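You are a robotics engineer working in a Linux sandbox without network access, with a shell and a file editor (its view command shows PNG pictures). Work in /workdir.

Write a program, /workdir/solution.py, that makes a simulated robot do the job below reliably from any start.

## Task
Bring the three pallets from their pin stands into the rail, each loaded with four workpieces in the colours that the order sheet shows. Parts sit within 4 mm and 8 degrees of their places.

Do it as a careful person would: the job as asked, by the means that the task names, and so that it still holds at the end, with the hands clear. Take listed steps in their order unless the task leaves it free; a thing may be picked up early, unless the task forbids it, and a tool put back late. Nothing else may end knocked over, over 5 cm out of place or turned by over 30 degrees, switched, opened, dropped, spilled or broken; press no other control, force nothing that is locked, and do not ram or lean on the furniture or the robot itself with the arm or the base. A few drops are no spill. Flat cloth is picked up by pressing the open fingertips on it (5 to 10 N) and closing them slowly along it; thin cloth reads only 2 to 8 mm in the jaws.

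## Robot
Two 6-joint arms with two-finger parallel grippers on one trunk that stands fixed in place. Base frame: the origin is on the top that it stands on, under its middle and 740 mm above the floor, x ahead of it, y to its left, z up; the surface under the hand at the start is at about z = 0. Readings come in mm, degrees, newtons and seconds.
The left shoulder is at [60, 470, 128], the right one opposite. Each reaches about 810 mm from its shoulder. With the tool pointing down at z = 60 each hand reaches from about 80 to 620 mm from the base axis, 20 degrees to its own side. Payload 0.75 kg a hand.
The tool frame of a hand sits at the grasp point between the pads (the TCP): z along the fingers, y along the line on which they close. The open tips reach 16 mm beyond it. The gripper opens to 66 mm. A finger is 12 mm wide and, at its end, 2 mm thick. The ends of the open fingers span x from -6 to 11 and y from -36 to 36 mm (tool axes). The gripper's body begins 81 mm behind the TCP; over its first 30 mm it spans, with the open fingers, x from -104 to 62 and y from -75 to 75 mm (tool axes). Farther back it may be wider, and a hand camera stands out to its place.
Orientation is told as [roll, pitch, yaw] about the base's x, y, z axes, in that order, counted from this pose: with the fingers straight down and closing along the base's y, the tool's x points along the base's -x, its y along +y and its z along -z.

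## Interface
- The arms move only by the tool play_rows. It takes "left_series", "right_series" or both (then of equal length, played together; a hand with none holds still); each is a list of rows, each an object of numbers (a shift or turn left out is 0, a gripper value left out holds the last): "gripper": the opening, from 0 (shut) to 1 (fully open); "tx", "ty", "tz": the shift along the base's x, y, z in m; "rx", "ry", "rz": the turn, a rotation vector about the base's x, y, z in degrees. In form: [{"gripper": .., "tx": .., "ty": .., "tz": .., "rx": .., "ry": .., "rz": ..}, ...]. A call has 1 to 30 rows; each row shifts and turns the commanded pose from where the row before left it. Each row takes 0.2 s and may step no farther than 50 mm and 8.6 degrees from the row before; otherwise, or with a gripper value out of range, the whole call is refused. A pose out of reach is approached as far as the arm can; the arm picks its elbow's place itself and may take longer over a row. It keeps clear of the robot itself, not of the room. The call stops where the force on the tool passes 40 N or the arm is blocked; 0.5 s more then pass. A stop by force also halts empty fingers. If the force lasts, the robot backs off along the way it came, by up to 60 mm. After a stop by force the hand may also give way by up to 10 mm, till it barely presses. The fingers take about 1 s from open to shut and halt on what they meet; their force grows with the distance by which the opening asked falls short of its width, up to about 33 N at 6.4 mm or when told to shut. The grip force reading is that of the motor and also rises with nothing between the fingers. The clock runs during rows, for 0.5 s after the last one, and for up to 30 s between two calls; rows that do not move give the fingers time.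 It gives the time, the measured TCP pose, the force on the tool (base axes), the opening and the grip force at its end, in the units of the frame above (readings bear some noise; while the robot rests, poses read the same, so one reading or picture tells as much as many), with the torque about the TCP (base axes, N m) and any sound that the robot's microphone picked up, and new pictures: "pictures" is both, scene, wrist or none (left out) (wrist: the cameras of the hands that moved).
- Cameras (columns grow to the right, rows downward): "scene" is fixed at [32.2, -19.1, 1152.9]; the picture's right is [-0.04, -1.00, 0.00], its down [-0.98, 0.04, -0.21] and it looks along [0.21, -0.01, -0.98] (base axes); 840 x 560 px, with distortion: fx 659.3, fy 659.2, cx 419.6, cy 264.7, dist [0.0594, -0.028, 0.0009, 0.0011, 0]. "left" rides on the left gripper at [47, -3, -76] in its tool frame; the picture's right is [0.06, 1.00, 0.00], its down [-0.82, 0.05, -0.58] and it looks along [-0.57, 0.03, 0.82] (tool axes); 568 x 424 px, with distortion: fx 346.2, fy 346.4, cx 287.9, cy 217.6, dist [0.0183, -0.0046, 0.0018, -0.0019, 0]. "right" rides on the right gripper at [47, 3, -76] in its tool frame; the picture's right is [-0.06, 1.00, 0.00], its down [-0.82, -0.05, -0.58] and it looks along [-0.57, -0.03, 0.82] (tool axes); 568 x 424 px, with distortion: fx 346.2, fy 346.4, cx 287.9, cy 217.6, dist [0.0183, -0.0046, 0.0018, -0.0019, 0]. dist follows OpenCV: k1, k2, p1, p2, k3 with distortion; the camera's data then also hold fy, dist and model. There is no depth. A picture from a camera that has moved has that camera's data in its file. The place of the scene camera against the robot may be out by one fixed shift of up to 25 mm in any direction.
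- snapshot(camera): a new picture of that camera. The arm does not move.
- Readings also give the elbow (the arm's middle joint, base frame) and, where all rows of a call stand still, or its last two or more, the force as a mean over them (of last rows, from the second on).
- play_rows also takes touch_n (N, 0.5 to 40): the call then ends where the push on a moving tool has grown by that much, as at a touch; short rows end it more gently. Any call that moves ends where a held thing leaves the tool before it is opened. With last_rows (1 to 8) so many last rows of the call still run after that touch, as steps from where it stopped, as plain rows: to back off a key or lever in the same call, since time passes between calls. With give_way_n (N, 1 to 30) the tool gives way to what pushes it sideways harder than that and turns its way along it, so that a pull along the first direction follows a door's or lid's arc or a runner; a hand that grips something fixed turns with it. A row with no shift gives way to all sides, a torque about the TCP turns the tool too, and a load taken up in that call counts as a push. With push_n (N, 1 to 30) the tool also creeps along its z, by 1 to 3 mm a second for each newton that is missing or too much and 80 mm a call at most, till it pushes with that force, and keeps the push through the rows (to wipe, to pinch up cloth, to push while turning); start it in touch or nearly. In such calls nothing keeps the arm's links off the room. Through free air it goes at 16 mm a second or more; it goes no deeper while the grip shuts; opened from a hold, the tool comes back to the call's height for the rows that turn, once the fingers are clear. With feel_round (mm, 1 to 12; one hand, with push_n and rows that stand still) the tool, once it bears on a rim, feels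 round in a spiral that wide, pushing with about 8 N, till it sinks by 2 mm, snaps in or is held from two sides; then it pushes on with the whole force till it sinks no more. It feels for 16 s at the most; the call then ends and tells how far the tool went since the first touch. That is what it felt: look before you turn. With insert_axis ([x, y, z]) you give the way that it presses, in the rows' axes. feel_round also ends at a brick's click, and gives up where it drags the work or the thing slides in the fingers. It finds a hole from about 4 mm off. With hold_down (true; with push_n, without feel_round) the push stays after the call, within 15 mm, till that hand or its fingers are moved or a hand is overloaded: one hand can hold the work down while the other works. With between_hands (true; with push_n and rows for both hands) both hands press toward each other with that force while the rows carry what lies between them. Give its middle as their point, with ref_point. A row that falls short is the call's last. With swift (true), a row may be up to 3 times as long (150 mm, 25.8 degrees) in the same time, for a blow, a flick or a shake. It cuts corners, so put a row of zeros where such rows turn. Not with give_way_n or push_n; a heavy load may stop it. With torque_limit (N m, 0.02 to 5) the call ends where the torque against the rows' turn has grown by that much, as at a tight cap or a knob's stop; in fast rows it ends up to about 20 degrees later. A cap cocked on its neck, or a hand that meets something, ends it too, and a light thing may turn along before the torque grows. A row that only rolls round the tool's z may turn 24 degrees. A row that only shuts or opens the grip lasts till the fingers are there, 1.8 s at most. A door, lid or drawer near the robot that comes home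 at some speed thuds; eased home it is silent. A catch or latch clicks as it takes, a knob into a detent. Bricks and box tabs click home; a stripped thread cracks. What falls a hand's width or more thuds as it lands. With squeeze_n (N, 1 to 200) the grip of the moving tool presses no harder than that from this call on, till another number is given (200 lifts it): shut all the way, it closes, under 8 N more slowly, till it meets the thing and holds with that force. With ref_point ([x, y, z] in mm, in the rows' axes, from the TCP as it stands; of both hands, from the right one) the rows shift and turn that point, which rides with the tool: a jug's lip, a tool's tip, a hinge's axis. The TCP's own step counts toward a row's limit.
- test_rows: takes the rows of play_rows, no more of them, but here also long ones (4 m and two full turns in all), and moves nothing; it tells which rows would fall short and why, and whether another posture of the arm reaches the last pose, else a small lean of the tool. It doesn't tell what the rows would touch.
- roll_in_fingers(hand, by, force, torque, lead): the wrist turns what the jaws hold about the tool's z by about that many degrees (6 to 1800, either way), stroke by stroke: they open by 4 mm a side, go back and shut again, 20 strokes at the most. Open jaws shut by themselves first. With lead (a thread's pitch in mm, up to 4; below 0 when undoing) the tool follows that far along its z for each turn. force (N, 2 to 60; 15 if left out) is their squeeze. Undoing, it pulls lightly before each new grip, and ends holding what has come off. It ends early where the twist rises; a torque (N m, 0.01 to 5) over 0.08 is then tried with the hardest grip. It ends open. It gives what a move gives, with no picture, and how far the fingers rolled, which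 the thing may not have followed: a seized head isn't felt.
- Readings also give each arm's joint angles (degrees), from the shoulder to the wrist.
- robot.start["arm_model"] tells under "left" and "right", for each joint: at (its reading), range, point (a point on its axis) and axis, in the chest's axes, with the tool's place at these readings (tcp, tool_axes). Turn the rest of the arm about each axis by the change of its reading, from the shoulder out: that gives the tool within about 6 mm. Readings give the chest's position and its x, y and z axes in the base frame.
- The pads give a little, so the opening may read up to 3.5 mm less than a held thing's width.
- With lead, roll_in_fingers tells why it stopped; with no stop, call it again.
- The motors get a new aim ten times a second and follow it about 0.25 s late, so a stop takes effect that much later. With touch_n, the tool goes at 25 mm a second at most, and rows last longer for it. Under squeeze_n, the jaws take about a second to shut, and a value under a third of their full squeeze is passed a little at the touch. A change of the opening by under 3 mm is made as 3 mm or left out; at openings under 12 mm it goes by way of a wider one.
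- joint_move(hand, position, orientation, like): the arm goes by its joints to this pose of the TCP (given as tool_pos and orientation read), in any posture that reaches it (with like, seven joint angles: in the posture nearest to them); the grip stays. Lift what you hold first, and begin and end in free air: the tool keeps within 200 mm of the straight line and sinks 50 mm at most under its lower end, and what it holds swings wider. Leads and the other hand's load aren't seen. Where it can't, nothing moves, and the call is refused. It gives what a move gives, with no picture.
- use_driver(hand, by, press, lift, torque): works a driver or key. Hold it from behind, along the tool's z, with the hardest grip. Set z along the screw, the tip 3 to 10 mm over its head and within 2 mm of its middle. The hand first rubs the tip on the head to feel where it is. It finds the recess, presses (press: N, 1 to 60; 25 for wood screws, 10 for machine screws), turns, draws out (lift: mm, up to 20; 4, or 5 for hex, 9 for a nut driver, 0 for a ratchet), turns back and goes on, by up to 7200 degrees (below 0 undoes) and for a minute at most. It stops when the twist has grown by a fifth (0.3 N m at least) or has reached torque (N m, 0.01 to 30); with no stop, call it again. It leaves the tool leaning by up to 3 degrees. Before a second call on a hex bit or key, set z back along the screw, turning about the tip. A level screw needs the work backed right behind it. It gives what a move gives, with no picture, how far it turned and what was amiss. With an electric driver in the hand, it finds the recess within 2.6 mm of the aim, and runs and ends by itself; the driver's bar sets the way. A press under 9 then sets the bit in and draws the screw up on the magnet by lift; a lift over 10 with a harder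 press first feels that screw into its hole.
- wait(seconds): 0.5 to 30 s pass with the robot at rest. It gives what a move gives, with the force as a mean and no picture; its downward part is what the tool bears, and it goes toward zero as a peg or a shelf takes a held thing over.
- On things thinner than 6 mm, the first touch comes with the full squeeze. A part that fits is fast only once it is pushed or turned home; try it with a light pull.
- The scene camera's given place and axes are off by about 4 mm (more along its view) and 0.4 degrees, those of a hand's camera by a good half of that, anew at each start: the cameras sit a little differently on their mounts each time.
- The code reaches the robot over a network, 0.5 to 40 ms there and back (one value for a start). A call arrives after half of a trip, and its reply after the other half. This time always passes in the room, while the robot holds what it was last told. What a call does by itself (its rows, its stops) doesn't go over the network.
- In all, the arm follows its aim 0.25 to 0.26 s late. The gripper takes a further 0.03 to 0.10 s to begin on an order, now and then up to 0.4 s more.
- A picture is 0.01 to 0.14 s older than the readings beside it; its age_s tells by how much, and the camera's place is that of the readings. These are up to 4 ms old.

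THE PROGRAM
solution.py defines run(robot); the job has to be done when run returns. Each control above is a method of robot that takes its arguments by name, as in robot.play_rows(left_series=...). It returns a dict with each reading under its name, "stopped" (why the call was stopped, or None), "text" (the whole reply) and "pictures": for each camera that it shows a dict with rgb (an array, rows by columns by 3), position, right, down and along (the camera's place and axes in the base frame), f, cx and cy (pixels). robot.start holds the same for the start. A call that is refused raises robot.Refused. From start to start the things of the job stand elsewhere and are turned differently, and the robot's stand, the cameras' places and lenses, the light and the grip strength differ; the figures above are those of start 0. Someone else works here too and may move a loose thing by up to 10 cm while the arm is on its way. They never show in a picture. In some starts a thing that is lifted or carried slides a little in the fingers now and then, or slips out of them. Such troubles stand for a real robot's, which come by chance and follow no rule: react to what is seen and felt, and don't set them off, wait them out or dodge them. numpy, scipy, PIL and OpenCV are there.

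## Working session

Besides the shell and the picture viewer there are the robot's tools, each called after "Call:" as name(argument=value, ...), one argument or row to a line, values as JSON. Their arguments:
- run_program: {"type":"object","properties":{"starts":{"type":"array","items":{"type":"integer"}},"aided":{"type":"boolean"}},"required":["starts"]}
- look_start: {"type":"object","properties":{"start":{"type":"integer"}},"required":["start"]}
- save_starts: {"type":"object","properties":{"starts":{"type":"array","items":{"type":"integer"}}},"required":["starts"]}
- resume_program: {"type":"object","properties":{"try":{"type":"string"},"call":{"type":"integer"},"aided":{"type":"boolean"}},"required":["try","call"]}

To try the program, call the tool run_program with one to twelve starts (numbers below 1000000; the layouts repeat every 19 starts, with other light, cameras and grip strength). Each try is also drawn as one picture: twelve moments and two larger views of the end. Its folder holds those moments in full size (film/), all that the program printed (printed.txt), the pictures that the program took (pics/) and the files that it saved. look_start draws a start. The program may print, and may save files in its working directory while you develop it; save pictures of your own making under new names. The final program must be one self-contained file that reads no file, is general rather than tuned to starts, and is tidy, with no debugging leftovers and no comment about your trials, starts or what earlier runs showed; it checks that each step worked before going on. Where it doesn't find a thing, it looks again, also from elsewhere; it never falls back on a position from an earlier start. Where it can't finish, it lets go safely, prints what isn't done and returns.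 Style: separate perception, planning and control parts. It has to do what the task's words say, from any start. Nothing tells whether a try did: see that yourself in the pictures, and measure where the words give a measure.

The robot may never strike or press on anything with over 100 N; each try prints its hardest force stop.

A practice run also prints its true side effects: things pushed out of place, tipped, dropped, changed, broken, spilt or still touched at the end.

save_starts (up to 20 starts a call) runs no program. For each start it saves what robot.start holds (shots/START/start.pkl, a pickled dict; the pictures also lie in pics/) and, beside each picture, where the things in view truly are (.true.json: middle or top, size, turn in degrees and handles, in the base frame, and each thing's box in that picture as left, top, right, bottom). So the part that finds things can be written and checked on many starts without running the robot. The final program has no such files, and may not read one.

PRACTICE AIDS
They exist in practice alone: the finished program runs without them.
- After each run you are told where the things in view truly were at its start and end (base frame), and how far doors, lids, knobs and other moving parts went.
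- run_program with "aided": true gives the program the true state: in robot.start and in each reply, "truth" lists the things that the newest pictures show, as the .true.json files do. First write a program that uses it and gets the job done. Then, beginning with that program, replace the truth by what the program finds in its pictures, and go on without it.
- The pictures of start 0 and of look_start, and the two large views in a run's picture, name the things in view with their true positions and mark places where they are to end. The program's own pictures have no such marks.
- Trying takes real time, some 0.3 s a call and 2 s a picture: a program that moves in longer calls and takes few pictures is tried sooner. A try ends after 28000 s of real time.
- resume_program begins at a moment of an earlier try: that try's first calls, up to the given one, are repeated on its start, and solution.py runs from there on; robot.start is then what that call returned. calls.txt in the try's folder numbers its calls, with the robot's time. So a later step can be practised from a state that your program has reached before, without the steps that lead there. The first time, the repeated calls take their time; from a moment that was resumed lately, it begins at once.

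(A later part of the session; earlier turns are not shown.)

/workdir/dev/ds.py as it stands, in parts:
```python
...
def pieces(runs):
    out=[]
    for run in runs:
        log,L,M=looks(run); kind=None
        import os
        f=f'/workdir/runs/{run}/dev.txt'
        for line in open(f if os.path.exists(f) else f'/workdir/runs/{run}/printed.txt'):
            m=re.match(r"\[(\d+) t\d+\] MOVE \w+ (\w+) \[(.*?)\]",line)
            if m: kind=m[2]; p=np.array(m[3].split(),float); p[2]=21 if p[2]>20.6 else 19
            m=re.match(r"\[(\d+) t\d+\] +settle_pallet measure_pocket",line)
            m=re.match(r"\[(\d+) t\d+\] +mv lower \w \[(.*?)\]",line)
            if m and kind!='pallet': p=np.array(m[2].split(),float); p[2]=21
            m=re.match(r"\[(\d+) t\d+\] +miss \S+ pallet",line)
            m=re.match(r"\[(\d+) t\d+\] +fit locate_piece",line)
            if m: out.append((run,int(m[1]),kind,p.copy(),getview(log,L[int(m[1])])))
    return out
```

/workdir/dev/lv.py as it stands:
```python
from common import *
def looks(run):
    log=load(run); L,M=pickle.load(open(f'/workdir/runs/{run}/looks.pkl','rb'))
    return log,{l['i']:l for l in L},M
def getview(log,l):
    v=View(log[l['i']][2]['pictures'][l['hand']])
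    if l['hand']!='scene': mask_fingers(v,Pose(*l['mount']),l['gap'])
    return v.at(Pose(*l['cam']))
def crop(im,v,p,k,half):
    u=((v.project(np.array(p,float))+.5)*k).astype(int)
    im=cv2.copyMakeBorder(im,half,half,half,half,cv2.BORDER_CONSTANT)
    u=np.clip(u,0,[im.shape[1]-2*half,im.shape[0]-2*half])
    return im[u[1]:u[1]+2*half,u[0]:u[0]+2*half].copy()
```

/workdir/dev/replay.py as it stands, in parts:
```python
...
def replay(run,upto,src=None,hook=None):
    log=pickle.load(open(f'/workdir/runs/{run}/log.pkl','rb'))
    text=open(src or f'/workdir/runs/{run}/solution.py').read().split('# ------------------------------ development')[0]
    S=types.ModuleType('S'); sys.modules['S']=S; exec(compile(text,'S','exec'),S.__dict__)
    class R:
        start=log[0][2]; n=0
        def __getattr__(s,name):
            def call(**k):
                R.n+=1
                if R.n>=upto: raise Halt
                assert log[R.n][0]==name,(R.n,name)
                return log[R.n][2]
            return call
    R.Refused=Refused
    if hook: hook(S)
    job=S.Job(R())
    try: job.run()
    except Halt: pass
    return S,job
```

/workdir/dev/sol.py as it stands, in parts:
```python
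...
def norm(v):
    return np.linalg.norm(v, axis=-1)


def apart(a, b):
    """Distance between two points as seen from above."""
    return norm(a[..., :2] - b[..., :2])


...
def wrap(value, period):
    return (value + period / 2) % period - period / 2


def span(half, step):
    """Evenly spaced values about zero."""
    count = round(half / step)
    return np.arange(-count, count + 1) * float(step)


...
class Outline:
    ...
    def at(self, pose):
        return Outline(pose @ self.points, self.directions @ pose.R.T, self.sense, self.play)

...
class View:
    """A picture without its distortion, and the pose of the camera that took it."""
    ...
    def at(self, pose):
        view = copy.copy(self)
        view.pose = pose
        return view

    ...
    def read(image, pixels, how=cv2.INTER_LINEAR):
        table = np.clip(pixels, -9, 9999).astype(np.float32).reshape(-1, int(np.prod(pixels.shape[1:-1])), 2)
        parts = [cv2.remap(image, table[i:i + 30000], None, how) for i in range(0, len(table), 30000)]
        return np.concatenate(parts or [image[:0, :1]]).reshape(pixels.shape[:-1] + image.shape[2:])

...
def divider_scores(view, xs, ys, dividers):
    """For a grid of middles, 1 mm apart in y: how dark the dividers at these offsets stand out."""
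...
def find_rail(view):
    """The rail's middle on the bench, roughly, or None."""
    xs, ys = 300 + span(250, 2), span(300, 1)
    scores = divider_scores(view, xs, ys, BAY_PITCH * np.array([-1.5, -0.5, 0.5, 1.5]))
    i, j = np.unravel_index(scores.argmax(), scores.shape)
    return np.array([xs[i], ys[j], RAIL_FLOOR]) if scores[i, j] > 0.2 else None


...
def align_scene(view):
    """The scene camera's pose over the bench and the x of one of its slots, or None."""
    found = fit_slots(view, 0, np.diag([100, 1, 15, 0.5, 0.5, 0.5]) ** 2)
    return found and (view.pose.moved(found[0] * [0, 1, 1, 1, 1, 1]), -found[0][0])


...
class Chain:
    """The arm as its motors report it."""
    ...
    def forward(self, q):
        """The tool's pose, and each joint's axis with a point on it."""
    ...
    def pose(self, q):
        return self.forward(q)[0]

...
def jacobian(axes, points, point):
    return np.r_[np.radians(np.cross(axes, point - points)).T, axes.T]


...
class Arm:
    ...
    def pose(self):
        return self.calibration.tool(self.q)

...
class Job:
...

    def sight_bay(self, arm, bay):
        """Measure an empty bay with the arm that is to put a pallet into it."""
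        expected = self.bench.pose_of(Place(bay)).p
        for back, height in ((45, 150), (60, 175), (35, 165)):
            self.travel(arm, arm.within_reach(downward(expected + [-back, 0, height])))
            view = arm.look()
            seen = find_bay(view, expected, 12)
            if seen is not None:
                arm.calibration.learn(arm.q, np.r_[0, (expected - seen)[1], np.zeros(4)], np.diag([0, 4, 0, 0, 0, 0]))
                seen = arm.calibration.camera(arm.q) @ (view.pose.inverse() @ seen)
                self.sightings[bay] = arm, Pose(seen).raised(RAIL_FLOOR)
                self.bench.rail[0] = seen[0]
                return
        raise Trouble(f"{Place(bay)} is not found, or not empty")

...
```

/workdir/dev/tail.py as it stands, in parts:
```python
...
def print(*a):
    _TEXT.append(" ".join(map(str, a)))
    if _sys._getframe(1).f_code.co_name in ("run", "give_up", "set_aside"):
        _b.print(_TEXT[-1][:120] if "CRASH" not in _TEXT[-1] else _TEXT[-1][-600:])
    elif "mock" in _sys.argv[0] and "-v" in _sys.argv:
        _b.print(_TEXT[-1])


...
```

```bash
cd /workdir/dev; cat > t5.py <<'E'
from lv import *
import os,re
for run in sorted(os.listdir('/workdir/runs')):
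    if run[:3] not in('007','009') or not os.path.exists(f'/workdir/runs/{run}/log.pkl'): continue
    log,L,M=looks(run); sv=[l for l in L.values() if l['who']=='survey']
    v=View(log[sv[0]['i']][2]['pictures']['scene']); pose,ph=align_scene(v); v=v.at(pose); rail=find_rail(v)
    f=f'/workdir/runs/{run}/dev.txt'; T=open(f if os.path.exists(f) else f'/workdir/runs/{run}/printed.txt').read()
    st=[float(m.split()[0]) for m in re.findall(r"locate_pallet \[(.*?)\]",T) if float(m.split()[2])>45]
    sn=rail[0]-wrap(rail[0]-ph,50)
    bays=[]
    for l in L.values():
        if l['who']=='sight_bay':
            w=getview(log,l); near=np.array([sn,w.pose.p[1],3]); xs,ys=near[0]+span(58,1),near[1]+span(58,1)
            sc=divider_scores(w,xs,ys,(-62,62)); i,j=np.unravel_index(sc.argmax(),sc.shape); bays.append((xs[i]-sn,round(sc[i,j],2)))
    print(run,'rough %.1f'%(rail[0]-sn),'stands',np.array(st)-150-sn,'wallfit',np.array([float(m.split()[0]) for m in re.findall(r"bay \[(.*?)\] exp",T)])-sn,[(float(a),float(b)) for a,b in bays])
E
python3 t5.py
```

```text
007_start0 rough 24.4 stands [ 19.80  19.70  19.80] wallfit [ 20.40  20.80  20.70  20.50  20.60] [(30.0, 0.6600000262260437), (26.0, 0.6800000071525574), (26.0, 0.6100000143051147)]
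007_start14 rough 23.0 stands [ 19.94  19.84  19.94] wallfit [ 20.24  20.64  20.84  20.44  20.64] [(26.0, 0.6600000262260437), (27.0, 0.5699999928474426), (30.0, 0.699999988079071)]
007_start6 rough 24.8 stands [ 20.20  20.30] wallfit [ 17.80  20.80  20.60  20.20  20.70] [(27.0, 0.6899999976158142), (26.0, 0.699999988079071), (29.0, 0.6800000071525574)]
009_start1 rough 24.6 stands [ 19.68  19.98  19.78] wallfit [ 20.48  23.38  20.48  20.68  20.48] [(29.0, 0.6800000071525574), (27.0, 0.6000000238418579), (26.0, 0.41999998688697815)]
009_start13 rough 24.1 stands [ 19.92  20.12] wallfit [ 20.52  20.62  20.82  20.22  20.52] [(26.0, 0.6700000166893005), (26.0, 0.699999988079071), (28.0, 0.6399999856948853)]
009_start17 rough 24.6 stands [ 19.75] wallfit [ 20.55  20.55  20.45  20.65  20.35] [(27.0, 0.6899999976158142), (26.0, 0.5899999737739563), (29.0, 0.6600000262260437)]
009_start2 rough 22.9 stands [ 19.73  19.73  19.63] wallfit [ 20.63  20.83  20.53  20.63  20.53] [(27.0, 0.6399999856948853), (28.0, 0.6800000071525574), (31.0, 0.6399999856948853)]
009_start4 rough -24.4 stands [-30.07 -30.17 -29.67] wallfit [-32.17 -29.07 -29.37 -29.77 -29.27] [(-22.0, 0.7099999785423279), (-23.0, 0.699999988079071), (-21.0, 0.6399999856948853)]
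009_start7 rough 24.1 stands [ 19.72  19.82  20.02] wallfit [ 20.52  20.42  20.62  24.02  20.42] [(25.0, 0.6399999856948853), (26.0, 0.7200000286102295), (30.0, 0.6100000143051147)]
009_start8 rough 24.1 stands [ 19.80  19.50  20.20] wallfit [ 20.50  20.50  20.40  20.30  20.40] [(26.0, 0.6700000166893005), (26.0, 0.699999988079071), (30.0, 0.5600000023841858)]
```

```bash
cd /workdir/dev; cat > t6.py <<'E'
from lv import *
import os
rows=[]
for run in sorted(os.listdir('/workdir/runs')):
    if run[:3] not in('007','009') or not os.path.exists(f'/workdir/runs/{run}/log.pkl'): continue
    log,L,M=looks(run)
    bad=min([i for i,(n,k,o) in enumerate(log) if o.get('stopped') or 'out of reach' in o.get('text','')]+[9999])
    for h in('left','right'):
        ch=Chain(log[0][2],h); ms=[m for m in M if m['hand']==h and m['i']<bad]
        R=[]
        for a,b in zip(ms,ms[1:]):
            if not b['free']: continue
            tool,axes,pts=ch.forward(b['q'])
            # gravity levers: elbow, wrist, hand
            cs=[pts[2],pts[4],tool@np.array([0,0,-110.])]
            lev=np.array([[np.cross(Z,c-pts[j])@axes[j]*(j<k) for j in range(6)] for c,k in zip(cs,(2,4,6))])/300
            gap=log[b['i']][2][h+'_finger_gap']
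            R.append(dict(lag=b['command']-b['q'],way=b['way'],dq=b['q']-a['q'],dc=b['command']-a['command'],lev=lev,J=np.linalg.inv(jacobian(axes,pts,tool.p)),load=(10<gap<20)*1.,piece=(36<gap<41)*1.,left=b['left'],who=b['who'],r=apart(tool.p,pts[1]),q=b['q']))
        if len(R)>20: rows.append((run,h,R))
pickle.dump(rows,open('/workdir/tmp/fr.pkl','wb'))
A=[r for _,_,R in rows for r in R]
for who in('travel','pick','lower','settle'):
    for lo,hi in((100,300),(300,450),(450,520),(520,620)):
        x=np.array([r['left'] for r in A if r['who']==who and lo<r['r']<=hi])
        if len(x): print(who,lo,hi,len(x),'xy rms %.2f p95 %.2f'%(np.sqrt(np.mean(norm(x[:,:2])**2)),np.percentile(norm(x[:,:2]),95)),'z rms %.2f p95 %.2f'%(np.sqrt(np.mean(x[:,2]**2)),np.percentile(abs(x[:,2]),95)))
for run,h,R in rows:
    # joint least squares: cartesian offset + per joint (bias, band, sag, band*load)
    X_,y=[],[]
    for r in R:
        for j in range(6):
            if abs(r['dq'][j])<0.3 or np.sign(r['dq'][j])!=r['way'][j]: continue
            f=np.zeros((6,5)); tau=r['lev'][2][j]+0.5*r['lev'][0][j]+0.3*r['lev'][1][j]
            f[j]=[1,r['way'][j],tau,r['way'][j]*abs(tau),r['load']*r['lev'][2][j]]
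            X_.append(np.r_[f.ravel(),r['J'][j],j]); y.append(r['lag'][j])
    X_,y=np.array(X_),np.array(y); js=X_[:,-1]; X_=X_[:,:-1]
    w=np.linalg.solve(X_.T@X_+np.diag([.02]*30+[1e-4]*3+[.02]*3),X_.T@y); e=y-X_@w
    print(run[4:],h[0],len(R),'rms',np.array([np.std(e[js==j]) for j in range(6)]),'off',w[30:33],'band',w[:30].reshape(6,5)[:,1],'b*l',w[:30].reshape(6,5)[[1,2,4],3],'sag',w[:30].reshape(6,5)[[1,2,4],2],'ld',w[:30].reshape(6,5)[[1,2],4])
E
python3 t6.py
```

```text
travel 100 300 178 xy rms 2.24 p95 4.67 z rms 2.61 p95 5.33
travel 300 450 391 xy rms 1.75 p95 3.53 z rms 3.09 p95 6.81
travel 450 520 172 xy rms 1.63 p95 3.12 z rms 4.18 p95 8.80
travel 520 620 48 xy rms 1.58 p95 2.80 z rms 4.32 p95 7.43
pick 100 300 108 xy rms 0.95 p95 1.79 z rms 0.73 p95 1.53
pick 300 450 80 xy rms 0.93 p95 1.48 z rms 0.97 p95 1.87
pick 450 520 30 xy rms 1.61 p95 2.65 z rms 1.86 p95 3.72
pick 520 620 18 xy rms 1.53 p95 2.50 z rms 1.73 p95 3.59
lower 100 300 12 xy rms 0.88 p95 1.30 z rms 0.87 p95 1.63
lower 300 450 207 xy rms 0.98 p95 1.87 z rms 0.95 p95 1.99
lower 450 520 99 xy rms 0.93 p95 1.70 z rms 1.25 p95 2.81
lower 520 620 24 xy rms 1.12 p95 2.04 z rms 2.40 p95 4.16
settle 100 300 13 xy rms 1.13 p95 2.00 z rms 0.96 p95 1.66
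settle 300 450 90 xy rms 1.12 p95 1.87 z rms 1.11 p95 2.20
settle 450 520 36 xy rms 0.88 p95 1.33 z rms 1.44 p95 3.16
settle 520 620 24 xy rms 1.16 p95 1.95 z rms 2.01 p95 3.53
start0 l 128 rms [ 0.41  0.38  0.50  0.48  0.71  0.59] off [-1.12 -1.37  2.75] band [ 0.25  0.41  0.24  0.21  0.15  0.28] b*l [ 0.13  0.20  0.74] sag [-1.08  2.20  2.35] ld [-0.02 -0.30]
start0 r 93 rms [ 0.26  0.48  0.81  0.27  0.98  0.36] off [-4.69  0.36 -6.89] band [ 0.13  0.31 -1.02  0.01  0.10  0.10] b*l [ 0.15  1.23 -2.73] sag [-0.46 -1.64  0.46] ld [-0.13 -0.50]
start14 l 132 rms [ 0.25  0.29  0.32  0.29  0.43  0.38] off [-0.87 -0.45 -1.29] band [ 0.31 -0.03 -0.89  0.12  0.17  0.20] b*l [ 0.39  1.12  0.23] sag [-0.68 -2.82  3.81] ld [ 0.05 -0.08]
start14 r 85 rms [ 0.17  0.35  0.55  0.23  0.61  0.28] off [-1.75  1.65 -1.65] band [ 0.37  0.30 -0.15  0.07  0.08  0.19] b*l [ 0.17  0.47 -1.09] sag [-0.71 -0.63  0.47] ld [-0.07 -0.23]
start6 l 122 rms [ 0.36  0.38  0.53  0.48  0.80  0.55] off [-2.48  0.96 -9.67] band [ 0.19 -0.14  0.25  0.13  0.15  0.24] b*l [ 0.37  0.16 -1.15] sag [-0.50 -1.10 -0.43] ld [-0.09  0.06]
start6 r 112 rms [ 0.17  0.33  0.51  0.20  0.65  0.30] off [-0.07 -0.14 -7.34] band [ 0.28  0.05 -0.53 -0.06  0.06  0.15] b*l [ 0.25  0.80 -0.33] sag [-0.30 -2.14  2.07] ld [-0.10 -0.11]
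start1 l 62 rms [ 0.16  0.19  0.21  0.15  0.25  0.22] off [-1.47 -0.67 -3.31] band [ 0.25  0.18  0.69  0.11  0.14  0.16] b*l [ 0.23 -0.15  0.07] sag [-0.65 -0.04  0.10] ld [-0.13 -0.11]
start13 l 30 rms [ 0.20  0.19  0.36  0.13  0.33  0.20] off [-1.18 -0.37 -6.61] band [ 0.23  0.15 -0.52  0.11  0.11  0.25] b*l [ 0.28  0.84 -0.67] sag [-0.71 -0.78  0.46] ld [-0.13 -0.35]
start13 r 35 rms [ 0.22  0.22  0.32  0.15  0.40  0.27] off [-0.40  0.28 -4.51] band [ 0.19  0.20  0.89  0.03 -0.01  0.16] b*l [ 0.19 -0.41  0.02] sag [-0.54 -0.38  0.39] ld [-0.30  0.18]
start17 l 112 rms [ 0.44  0.38  0.54  0.53  0.75  0.67] off [-0.48  1.19 -5.43] band [ 0.29  0.30  1.03  0.16  0.19  0.27] b*l [ 0.16 -0.51 -1.87] sag [-0.60 -0.39  3.94] ld [-0.26 -0.01]
start17 r 131 rms [ 0.15  0.24  0.42  0.26  0.46  0.26] off [-1.36  1.93 -1.88] band [ 0.29  0.51  1.71  0.08  0.07  0.22] b*l [ 0.06 -1.07  0.51] sag [-0.61 -0.48  2.49] ld [-0.10 -0.21]
start4 l 111 rms [ 0.30  0.28  0.39  0.36  0.49  0.48] off [-2.68 -1.66 -3.49] band [ 0.26  0.23  1.49  0.11  0.13  0.20] b*l [ 0.17 -0.90 -2.41] sag [-0.56 -0.15  1.28] ld [-0.07  0.03]
start4 r 99 rms [ 0.23  0.35  0.52  0.33  0.65  0.36] off [-0.77  3.06  0.75] band [ 0.25  0.51  0.49  0.03  0.09  0.18] b*l [ 0.07 -0.08 -0.35] sag [-0.66  0.36  1.20] ld [-0.11 -0.24]
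start7 l 89 rms [ 0.32  0.59  0.83  0.42  1.14  0.47] off [-1.59 -0.83 -5.27] band [ 0.22  0.07 -0.16  0.18  0.11  0.27] b*l [ 0.31  0.42 -2.98] sag [-0.60 -1.39  4.28] ld [ 0.01 -0.24]
start7 r 130 rms [ 0.31  0.48  0.68  0.46  0.96  0.50] off [  1.02   1.32 -10.37] band [ 0.30 -0.01  2.34  0.01  0.09  0.18] b*l [ 0.29 -1.59  0.40] sag [-0.28 -0.63  3.23] ld [-0.10 -0.08]
start8 l 32 rms [ 0.18  0.12  0.19  0.13  0.20  0.15] off [-1.13 -1.87 -4.21] band [ 0.24  0.06  0.81  0.12  0.10  0.17] b*l [ 0.35 -0.32  0.01] sag [-0.51 -0.75  0.09] ld [-0.19 -0.15]
start8 r 31 rms [ 0.14  0.18  0.26  0.35  0.34  0.33] off [-1.52  0.96 -4.88] band [ 0.31  0.40  0.87  0.14  0.19  0.09] b*l [ 0.11 -0.27  0.08] sag [-0.48  0.80 -0.39] ld [-0.26  0.07]
```

```bash
cd /workdir; wc -l src/*.py dev/*.py dev/*.sh; cat src/a_geometry.py src/b_view.py
```

```text
   168 src/a_geometry.py
   201 src/b_view.py
   153 src/c_bench.py
   240 src/d_things.py
    59 src/e_survey.py
   142 src/g_model.py
   128 src/h_arm.py
   280 src/m_plan.py
   323 src/p_job.py
    21 dev/common.py
    19 dev/ds.py
   124 dev/exp004.py
    32 dev/explore_head.py
    52 dev/groove.py
    24 dev/kin.py
    25 dev/lib0.py
     5 dev/lk.py
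    13 dev/lv.py
    65 dev/mock.py
    15 dev/mont.py
    12 dev/plot.py
    23 dev/replay.py
  1694 dev/sol.py
  1800 dev/soldev.py
     8 dev/t1.py
    20 dev/t10.py
    15 dev/t11.py
     6 dev/t12.py
     5 dev/t13.py
    18 dev/t14.py
    15 dev/t15.py
    17 dev/t16.py
    17 dev/t2.py
    11 dev/t20.py
    16 dev/t21.py
    12 dev/t22.py
    13 dev/t23.py
    18 dev/t24.py
    12 dev/t25.py
    17 dev/t26.py
    24 dev/t27.py
    24 dev/t28.py
    28 dev/t3.py
    14 dev/t4.py
    15 dev/t5.py
    37 dev/t6.py
     9 dev/t7.py
    56 dev/t8.py
    11 dev/t9.py
   106 dev/tail.py
     6 dev/txt.py
     3 dev/ar.sh
     7 dev/build.sh
  6178 total
"""Bring three pallets into the rail and load them as the order sheet shows.

Lengths are in mm and angles in degrees.  The world frame is the bench as the
scene camera sees it: z = 0 on its top, y along its slots.  Each arm learns
from its hand camera how its readings relate to that frame.

Parts: geometry, perception, control, planning, and the job that ties them up.
"""
import copy
from collections import Counter
from dataclasses import dataclass
from typing import NamedTuple

import cv2
import numpy as np
from scipy import ndimage
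from scipy.optimize import least_squares, linear_sum_assignment

# =============================================================================
# Geometry
# =============================================================================

X, Y, Z = np.eye(3)

SLOT_PITCH = 50.0
PAD = np.array([3.0, 0.0, 9.0])               # where the pads bear, in the tool frame

PIECE_RADIUS, PIECE_HEIGHT = 20.0, 30.0       # a piece's frame is at its middle

PALLET_HALF = 52.0                            # a pallet's frame is at its foot
POCKET_OFFSET, POCKET_RADIUS, HOLE_RADIUS = 27.0, 21.3, 10.8
POCKET_FLOOR, POCKET_RIM = 3.0, 14.3
SCREW_OFFSET = 45.0
HANDLE_RADIUS, HANDLE_TOP = 8.0, 56.0
CORNERS = ((1, 1), (1, -1), (-1, 1), (-1, -1))

TRAY_FLOOR = 4.0
STAND_HEIGHT, STAND_PITCH, STAND_SETBACK = 54.0, 160.0, 150.0
PIN_OFFSET, PIN_RADIUS, PIN_TOP = 36.0, 5.0, 66.0
BAYS, BAY_PITCH, RAIL_FLOOR = range(3), 124.0, 3.0     # bay 0 is the left one
WALL_INNER, WALL_OUTER, WALL_TOP = 55.0, 58.0, 20.0


class Trouble(Exception):
    """A step did not work out; the job takes a fresh look and goes on."""


def turn(vector):
    """Rotation matrix of a rotation vector."""
    return cv2.Rodrigues(np.radians(np.asarray(vector, float)))[0]


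def turn_vector(matrix):
    return np.degrees(cv2.Rodrigues(matrix)[0].ravel())


def turn_onto(a, b):
    """The shortest turn that brings direction a onto direction b."""
    return turn(unit(np.cross(a, b)) * angle(a, b))


def norm(v):
    return np.linalg.norm(v, axis=-1)


def apart(a, b):
    """Distance between two points as seen from above."""
    return norm(a[..., :2] - b[..., :2])


def unit(v):
    return v / np.maximum(norm(v), 1e-12)[..., None]


def angle(a, b):
    return np.degrees(np.arctan2(norm(np.cross(a, b)), a @ b))


def wrap(value, period):
    return (value + period / 2) % period - period / 2


def span(half, step):
    """Evenly spaced values about zero."""
    count = round(half / step)
    return np.arange(-count, count + 1) * float(step)


def grid(*axes):
    return np.stack(np.meshgrid(*axes, indexing="ij"), -1).reshape(-1, len(axes)).astype(float)


class Pose:
    """A place p and an orientation R."""

    def __init__(self, p, R=np.eye(3)):
        self.p, self.R = np.array(p, float), R

    def __matmul__(self, other):
        if isinstance(other, Pose):
            return Pose(self @ other.p, self.R @ other.R)
        return np.asarray(other, float) @ self.R.T + self.p

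    def inverse(self):
        return Pose(-self.p @ self.R, self.R.T)

    def shifted(self, shift):
        return Pose(self.p + shift, self.R)

    def raised(self, height):
        return Pose([*self.p[:2], height], self.R)

    def moved(self, step):
        """The pose after a step: a shift and a turn about its own origin."""
        return Pose(self.p + step[:3], turn(step[3:]) @ self.R)

    def step_to(self, other):
        return np.r_[other.p - self.p, turn_vector(other.R @ self.R.T)]

    @property
    def axis(self):
        return self.R[:, 2]

    @property
    def tilt(self):
        return angle(self.axis, Z)

    @property
    def yaw(self):
        return np.degrees(np.arctan2(-self.R[0, 1], self.R[1, 1]))


def upright(p, yaw=0.0):
    return Pose(p, turn(Z * yaw))


def downward(p, yaw=0.0):
    """Tool pose with the fingers straight down."""
    return Pose(p, turn(Z * yaw) @ np.diag([-1.0, 1.0, -1.0]))


def straight(start, goal, stride):
    """Poses on the straight way to a goal, at most a stride apart and closer at both ends."""
    step = start.step_to(goal)
    count = max(2, int(np.ceil(1.5 * max(norm(step[:3]), 6 * norm(step[3:])) / stride)))
    return [start.moved(step * s * s * (3 - 2 * s)) for s in np.arange(1, count + 1) / count]


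def nearest_rotation(columns):
    u, _, vt = np.linalg.svd(np.array(columns, float).T)
    return u @ vt


def seat(pallet, corner):
    """Pose of a piece that is down in one of the pallet's pockets."""
    return pallet @ Pose([*np.multiply(corner, POCKET_OFFSET), POCKET_FLOOR + PIECE_HEIGHT / 2])


def bay_pose(rail, bay):
    """Pose of a pallet that is flat in the middle of a bay."""
    return Pose(rail + Y * (1 - bay) * BAY_PITCH)


def squared(pose):
    """The same pallet, told with the quarter turn that is nearest to the rail's."""
    return pose @ upright([0, 0, 0], wrap(pose.yaw, 90) - pose.yaw)


# =============================================================================
# Perception: pictures, and outlines matched to them
# =============================================================================

class Outline:
    """Points on a thing's edges, each with the edge's direction, sense and play.

    A sense of +1 or -1 tells which side is brighter; 0 leaves that open.
    The play is how far to either side the edge may show, as on a bevel.
    """

    def __init__(self, points, directions, sense=0, play=0.0):
        self.points = points
        self.directions = np.broadcast_to(directions, points.shape)
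        self.sense = np.broadcast_to(sense, len(points))
        self.play = np.broadcast_to(play, len(points))

    def __len__(self):
        return len(self.points)

    def __getitem__(self, chosen):
        return Outline(self.points[chosen], self.directions[chosen], self.sense[chosen], self.play[chosen])

    def at(self, pose):
        return Outline(pose @ self.points, self.directions @ pose.R.T, self.sense, self.play)

    def facing(self, eye):
        """For level, counter-clockwise edges: which have their outside turned to the eye."""
        return np.sum((eye - self.points) * np.cross(self.directions, Z), -1) > 0


def joined(parts):
    return Outline(*(np.concatenate([getattr(part, name) for part in parts])
                     for name in ("points", "directions", "sense", "play")))


def line(start, end, count, sense=0):
    along = np.subtract(end, start, dtype=float)
    return Outline(start + np.outer((np.arange(count) + 0.5) / count, along), unit(along), sense)


def circle(centre, radius, count, sense=0, play=0.0):
    a = np.arange(count) * 2 * np.pi / count
    outward = np.c_[np.cos(a), np.sin(a), 0 * a]
    return Outline(centre + radius * outward, np.cross(Z, outward), sense, play)


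def flanks(eye, radius, low, high, count):
    """The two lines where a cylinder about the z axis ends in the picture."""
    toward = unit(eye * [1, 1, 0])
    cos = min(radius / max(norm(eye[:2]), 1e-6), 1.0)
    feet = [radius * (cos * toward + side * np.sqrt(1 - cos ** 2) * np.cross(Z, toward)) for side in (-1, 1)]
    return joined([line(foot + Z * low, foot + Z * high, count if cos < 0.8 else 0) for foot in feet])


def behind(points, eye, pose, radius, height):
    """Which points a cylinder hides from the eye."""
    local = pose.inverse()
    start, ray = local @ eye, local @ points - local @ eye
    ends = np.sort((np.array([[-height / 2], [height / 2]]) - start[2]) / (ray[:, 2] + 1e-9), axis=0)
    closest = -(ray[:, :2] @ start[:2]) / (np.sum(ray[:, :2] ** 2, -1) + 1e-9)
    reach = np.clip(closest, ends[0], np.minimum(ends[1], 1))
    return (ends[0] < 1) & (norm(start[:2] + reach[:, None] * ray[:, :2]) < radius)


@dataclass
class Fit:
    pose: Pose
    support: float      # share of the outline in sight that lies on an edge
    seen: float         # share of the outline that is in sight
    spread: np.ndarray  # standard deviation of the shift and the turn


class View:
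    """A picture without its distortion, and the pose of the camera that took it."""

    def __init__(self, picture):
        self.K = np.array([[picture["f"], 0, picture["cx"]],
                           [0, picture.get("fy", picture["f"]), picture["cy"]], [0, 0, 1.0]])
        size = picture["rgb"].shape[1::-1]
        u, v = cv2.initUndistortRectifyMap(self.K, np.array(picture.get("dist", np.zeros(5)), float),
                                           None, self.K, size, cv2.CV_32FC1)
        raw = cv2.remap(picture["rgb"].astype(np.float32), u, v, cv2.INTER_CUBIC, borderMode=cv2.BORDER_REPLICATE)
        self.rgb = np.maximum(cv2.GaussianBlur(raw, (0, 0), 0.8), 0)
        self.clear = ((u > 2) & (u < size[0] - 3) & (v > 2) & (v < size[1] - 3)).astype(np.uint8)
        self.pose = Pose(picture["position"], nearest_rotation([picture[k] for k in ("right", "down", "along")]))
        self._fields = {}

    def at(self, pose):
        view = copy.copy(self)
        view.pose = pose
        return view

    def _homogeneous(self, vectors):
        return vectors @ (self.pose.R @ self.K.T)

    def project(self, points):
        h = self._homogeneous(points - self.pose.p)
        return h[..., :2] / np.maximum(h[..., 2:], 1e-3)

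    def rays(self, pixels):
        return np.concatenate([pixels, np.ones_like(pixels[..., :1])], -1) @ np.linalg.inv(self.K).T @ self.pose.R.T

    def scale(self, point):
        """Pixels per mm at a point."""
        return self.K[0, 0] / max((point - self.pose.p) @ self.pose.axis, 20.0)

    @staticmethod
    def read(image, pixels, how=cv2.INTER_LINEAR):
        table = np.clip(pixels, -9, 9999).astype(np.float32).reshape(-1, int(np.prod(pixels.shape[1:-1])), 2)
        parts = [cv2.remap(image, table[i:i + 30000], None, how) for i in range(0, len(table), 30000)]
        return np.concatenate(parts or [image[:0, :1]]).reshape(pixels.shape[:-1] + image.shape[2:])

    def sees(self, points):
        return self.read(self.clear, self.project(points), cv2.INTER_NEAREST) > 0

    def colours(self, points):
        return self.read(self.rgb, self.project(points))

    def plan(self, xs, ys, z):
        """Brightness on a level grid, and where that is in sight."""
        points = grid(xs, ys, [z]).reshape(len(xs), len(ys), 3)
        return self.colours(points).mean(-1), self.sees(points)

    def _field(self, blur):
        """Edge direction at each pixel as a doubled angle, of length 1 where the edge is plain."""
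        if blur not in self._fields:
            image = cv2.GaussianBlur(np.sqrt(self.rgb + 8), (0, 0), blur)
            gv, gu = np.gradient(image, axis=(0, 1))
            uu, vv, uv = (np.sum(a * b, -1) for a, b in ((gu, gu), (gv, gv), (gu, gv)))
            floor = 0.09 / np.hypot(blur, 0.8)
            self._fields[blur] = np.dstack([uu - vv, 2 * uv]) / (uu + vv + np.float32(floor ** 2))[..., None]
        return self._fields[blur]

    def match(self, outline, shifts, step):
        """How well the outline meets edges under each of many shifts that lie a step apart."""
        blur = float(np.clip(round(step * self.scale(outline.points.mean(0)) * 0.9) / 2, 0.5, 4))
        field = self._field(blur) * self.clear[..., None]
        start = self._homogeneous(outline.points - self.pose.p).astype(np.float32)
        along = self._homogeneous(outline.directions).astype(np.float32)
        scores = []
        for i in range(0, len(shifts), 2000):
            h = start + self._homogeneous(shifts[i:i + 2000]).astype(np.float32)[:, None]
            pixels = h[..., :2] / np.maximum(h[..., 2:], 1e-3)
            tu, tv = (along[:, k] - pixels[..., k] * along[:, 2] for k in (0, 1))
            found = self.read(field, pixels)
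            agree = (found[..., 0] * (tv * tv - tu * tu) - found[..., 1] * 2 * tu * tv) / (tu * tu + tv * tv + 1e-9)
            seen = self.read(self.clear, pixels, cv2.INTER_NEAREST).sum(1)
            scores.append(agree.sum(1) / np.maximum(seen, 0.6 * len(outline)))
        return np.concatenate(scores)

    def edges(self, outline, reach):
        """For each point the way across the edge, how far off the edge is, and whether there is one."""
        pixels = self.project(outline.points)
        along = unit(self.project(outline.points + 0.1 * outline.directions) - pixels)
        across = np.c_[-along[:, 1], along[:, 0]]
        offsets = span(reach + 0.5, 0.25)
        band = pixels[:, None] + offsets[:, None] * across[:, None]
        profile = sum(self.read(self.rgb, band + side * along[:, None], cv2.INTER_CUBIC) for side in (-1, 0, 1)) / 3
        slope = profile[:, 4:] - profile[:, :-4]
        strength = np.where(outline.sense[:, None] == 0, norm(slope), outline.sense[:, None] * slope.sum(-1) / 3 ** 0.5)
        best = strength.argmax(1)
        found = (best > 0) & (best < strength.shape[1] - 1) & (strength.max(1) > 1.5 + 0.03 * profile.mean((1, 2)))
        return across, offsets[2 + best], found

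    def fit(self, shape, pose, slack, reaches=(4, 3, 2, 2)):
        """Settle a shape on the picture's edges.

        shape(pose, eye) gives the outline in the world; slack tells how far
        the shift and the turn may be expected to go.
        """
        first, stiffness = pose, np.diag(np.asarray(slack, float) ** -2)
        for reach in reaches:
            whole = shape(pose, self.pose.p)
            outline = whole[self.sees(whole.points)]
            if len(outline) < 8:
                return Fit(first, 0.0, 0.0, np.asarray(slack, float))
            across, offset, found = self.edges(outline, reach + outline.play.max() * self.scale(pose.p))
            pixels, play = self.project(outline.points), outline.play * self.scale(pose.p)
            pull = np.stack([np.sum((self.project(outline.points + 0.01 * e) - pixels) * across, -1) * 100
                             for e in (X, Y, Z)], -1)
            slopes = np.c_[pull, np.radians(np.cross(outline.points - pose.p, pull))]
            step = np.zeros(6)
            for width in np.geomspace(reach, reach / 4, 6):
                weighted = slopes.T * (found / (1 + play ** 2 + ((offset - slopes @ step) / width) ** 2))
                information = weighted @ slopes + stiffness
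                step = np.linalg.solve(information, weighted @ offset - stiffness @ first.step_to(pose))
            pose = pose.moved(step)
        support = np.mean(found & (np.abs(offset - slopes @ step) < 0.8 + play))
        return Fit(pose, support, len(outline) / len(whole), np.sqrt(np.diag(np.linalg.inv(information))))


def peaks(scores, places, spacing, count):
    """Indices of the best scores whose places lie apart from each other."""
    scores, chosen = scores.copy(), []
    while len(chosen) < count and scores.max() > 0:
        chosen.append(int(scores.argmax()))
        scores[norm(places - places[chosen[-1]]) < spacing] = -1
    return chosen
```

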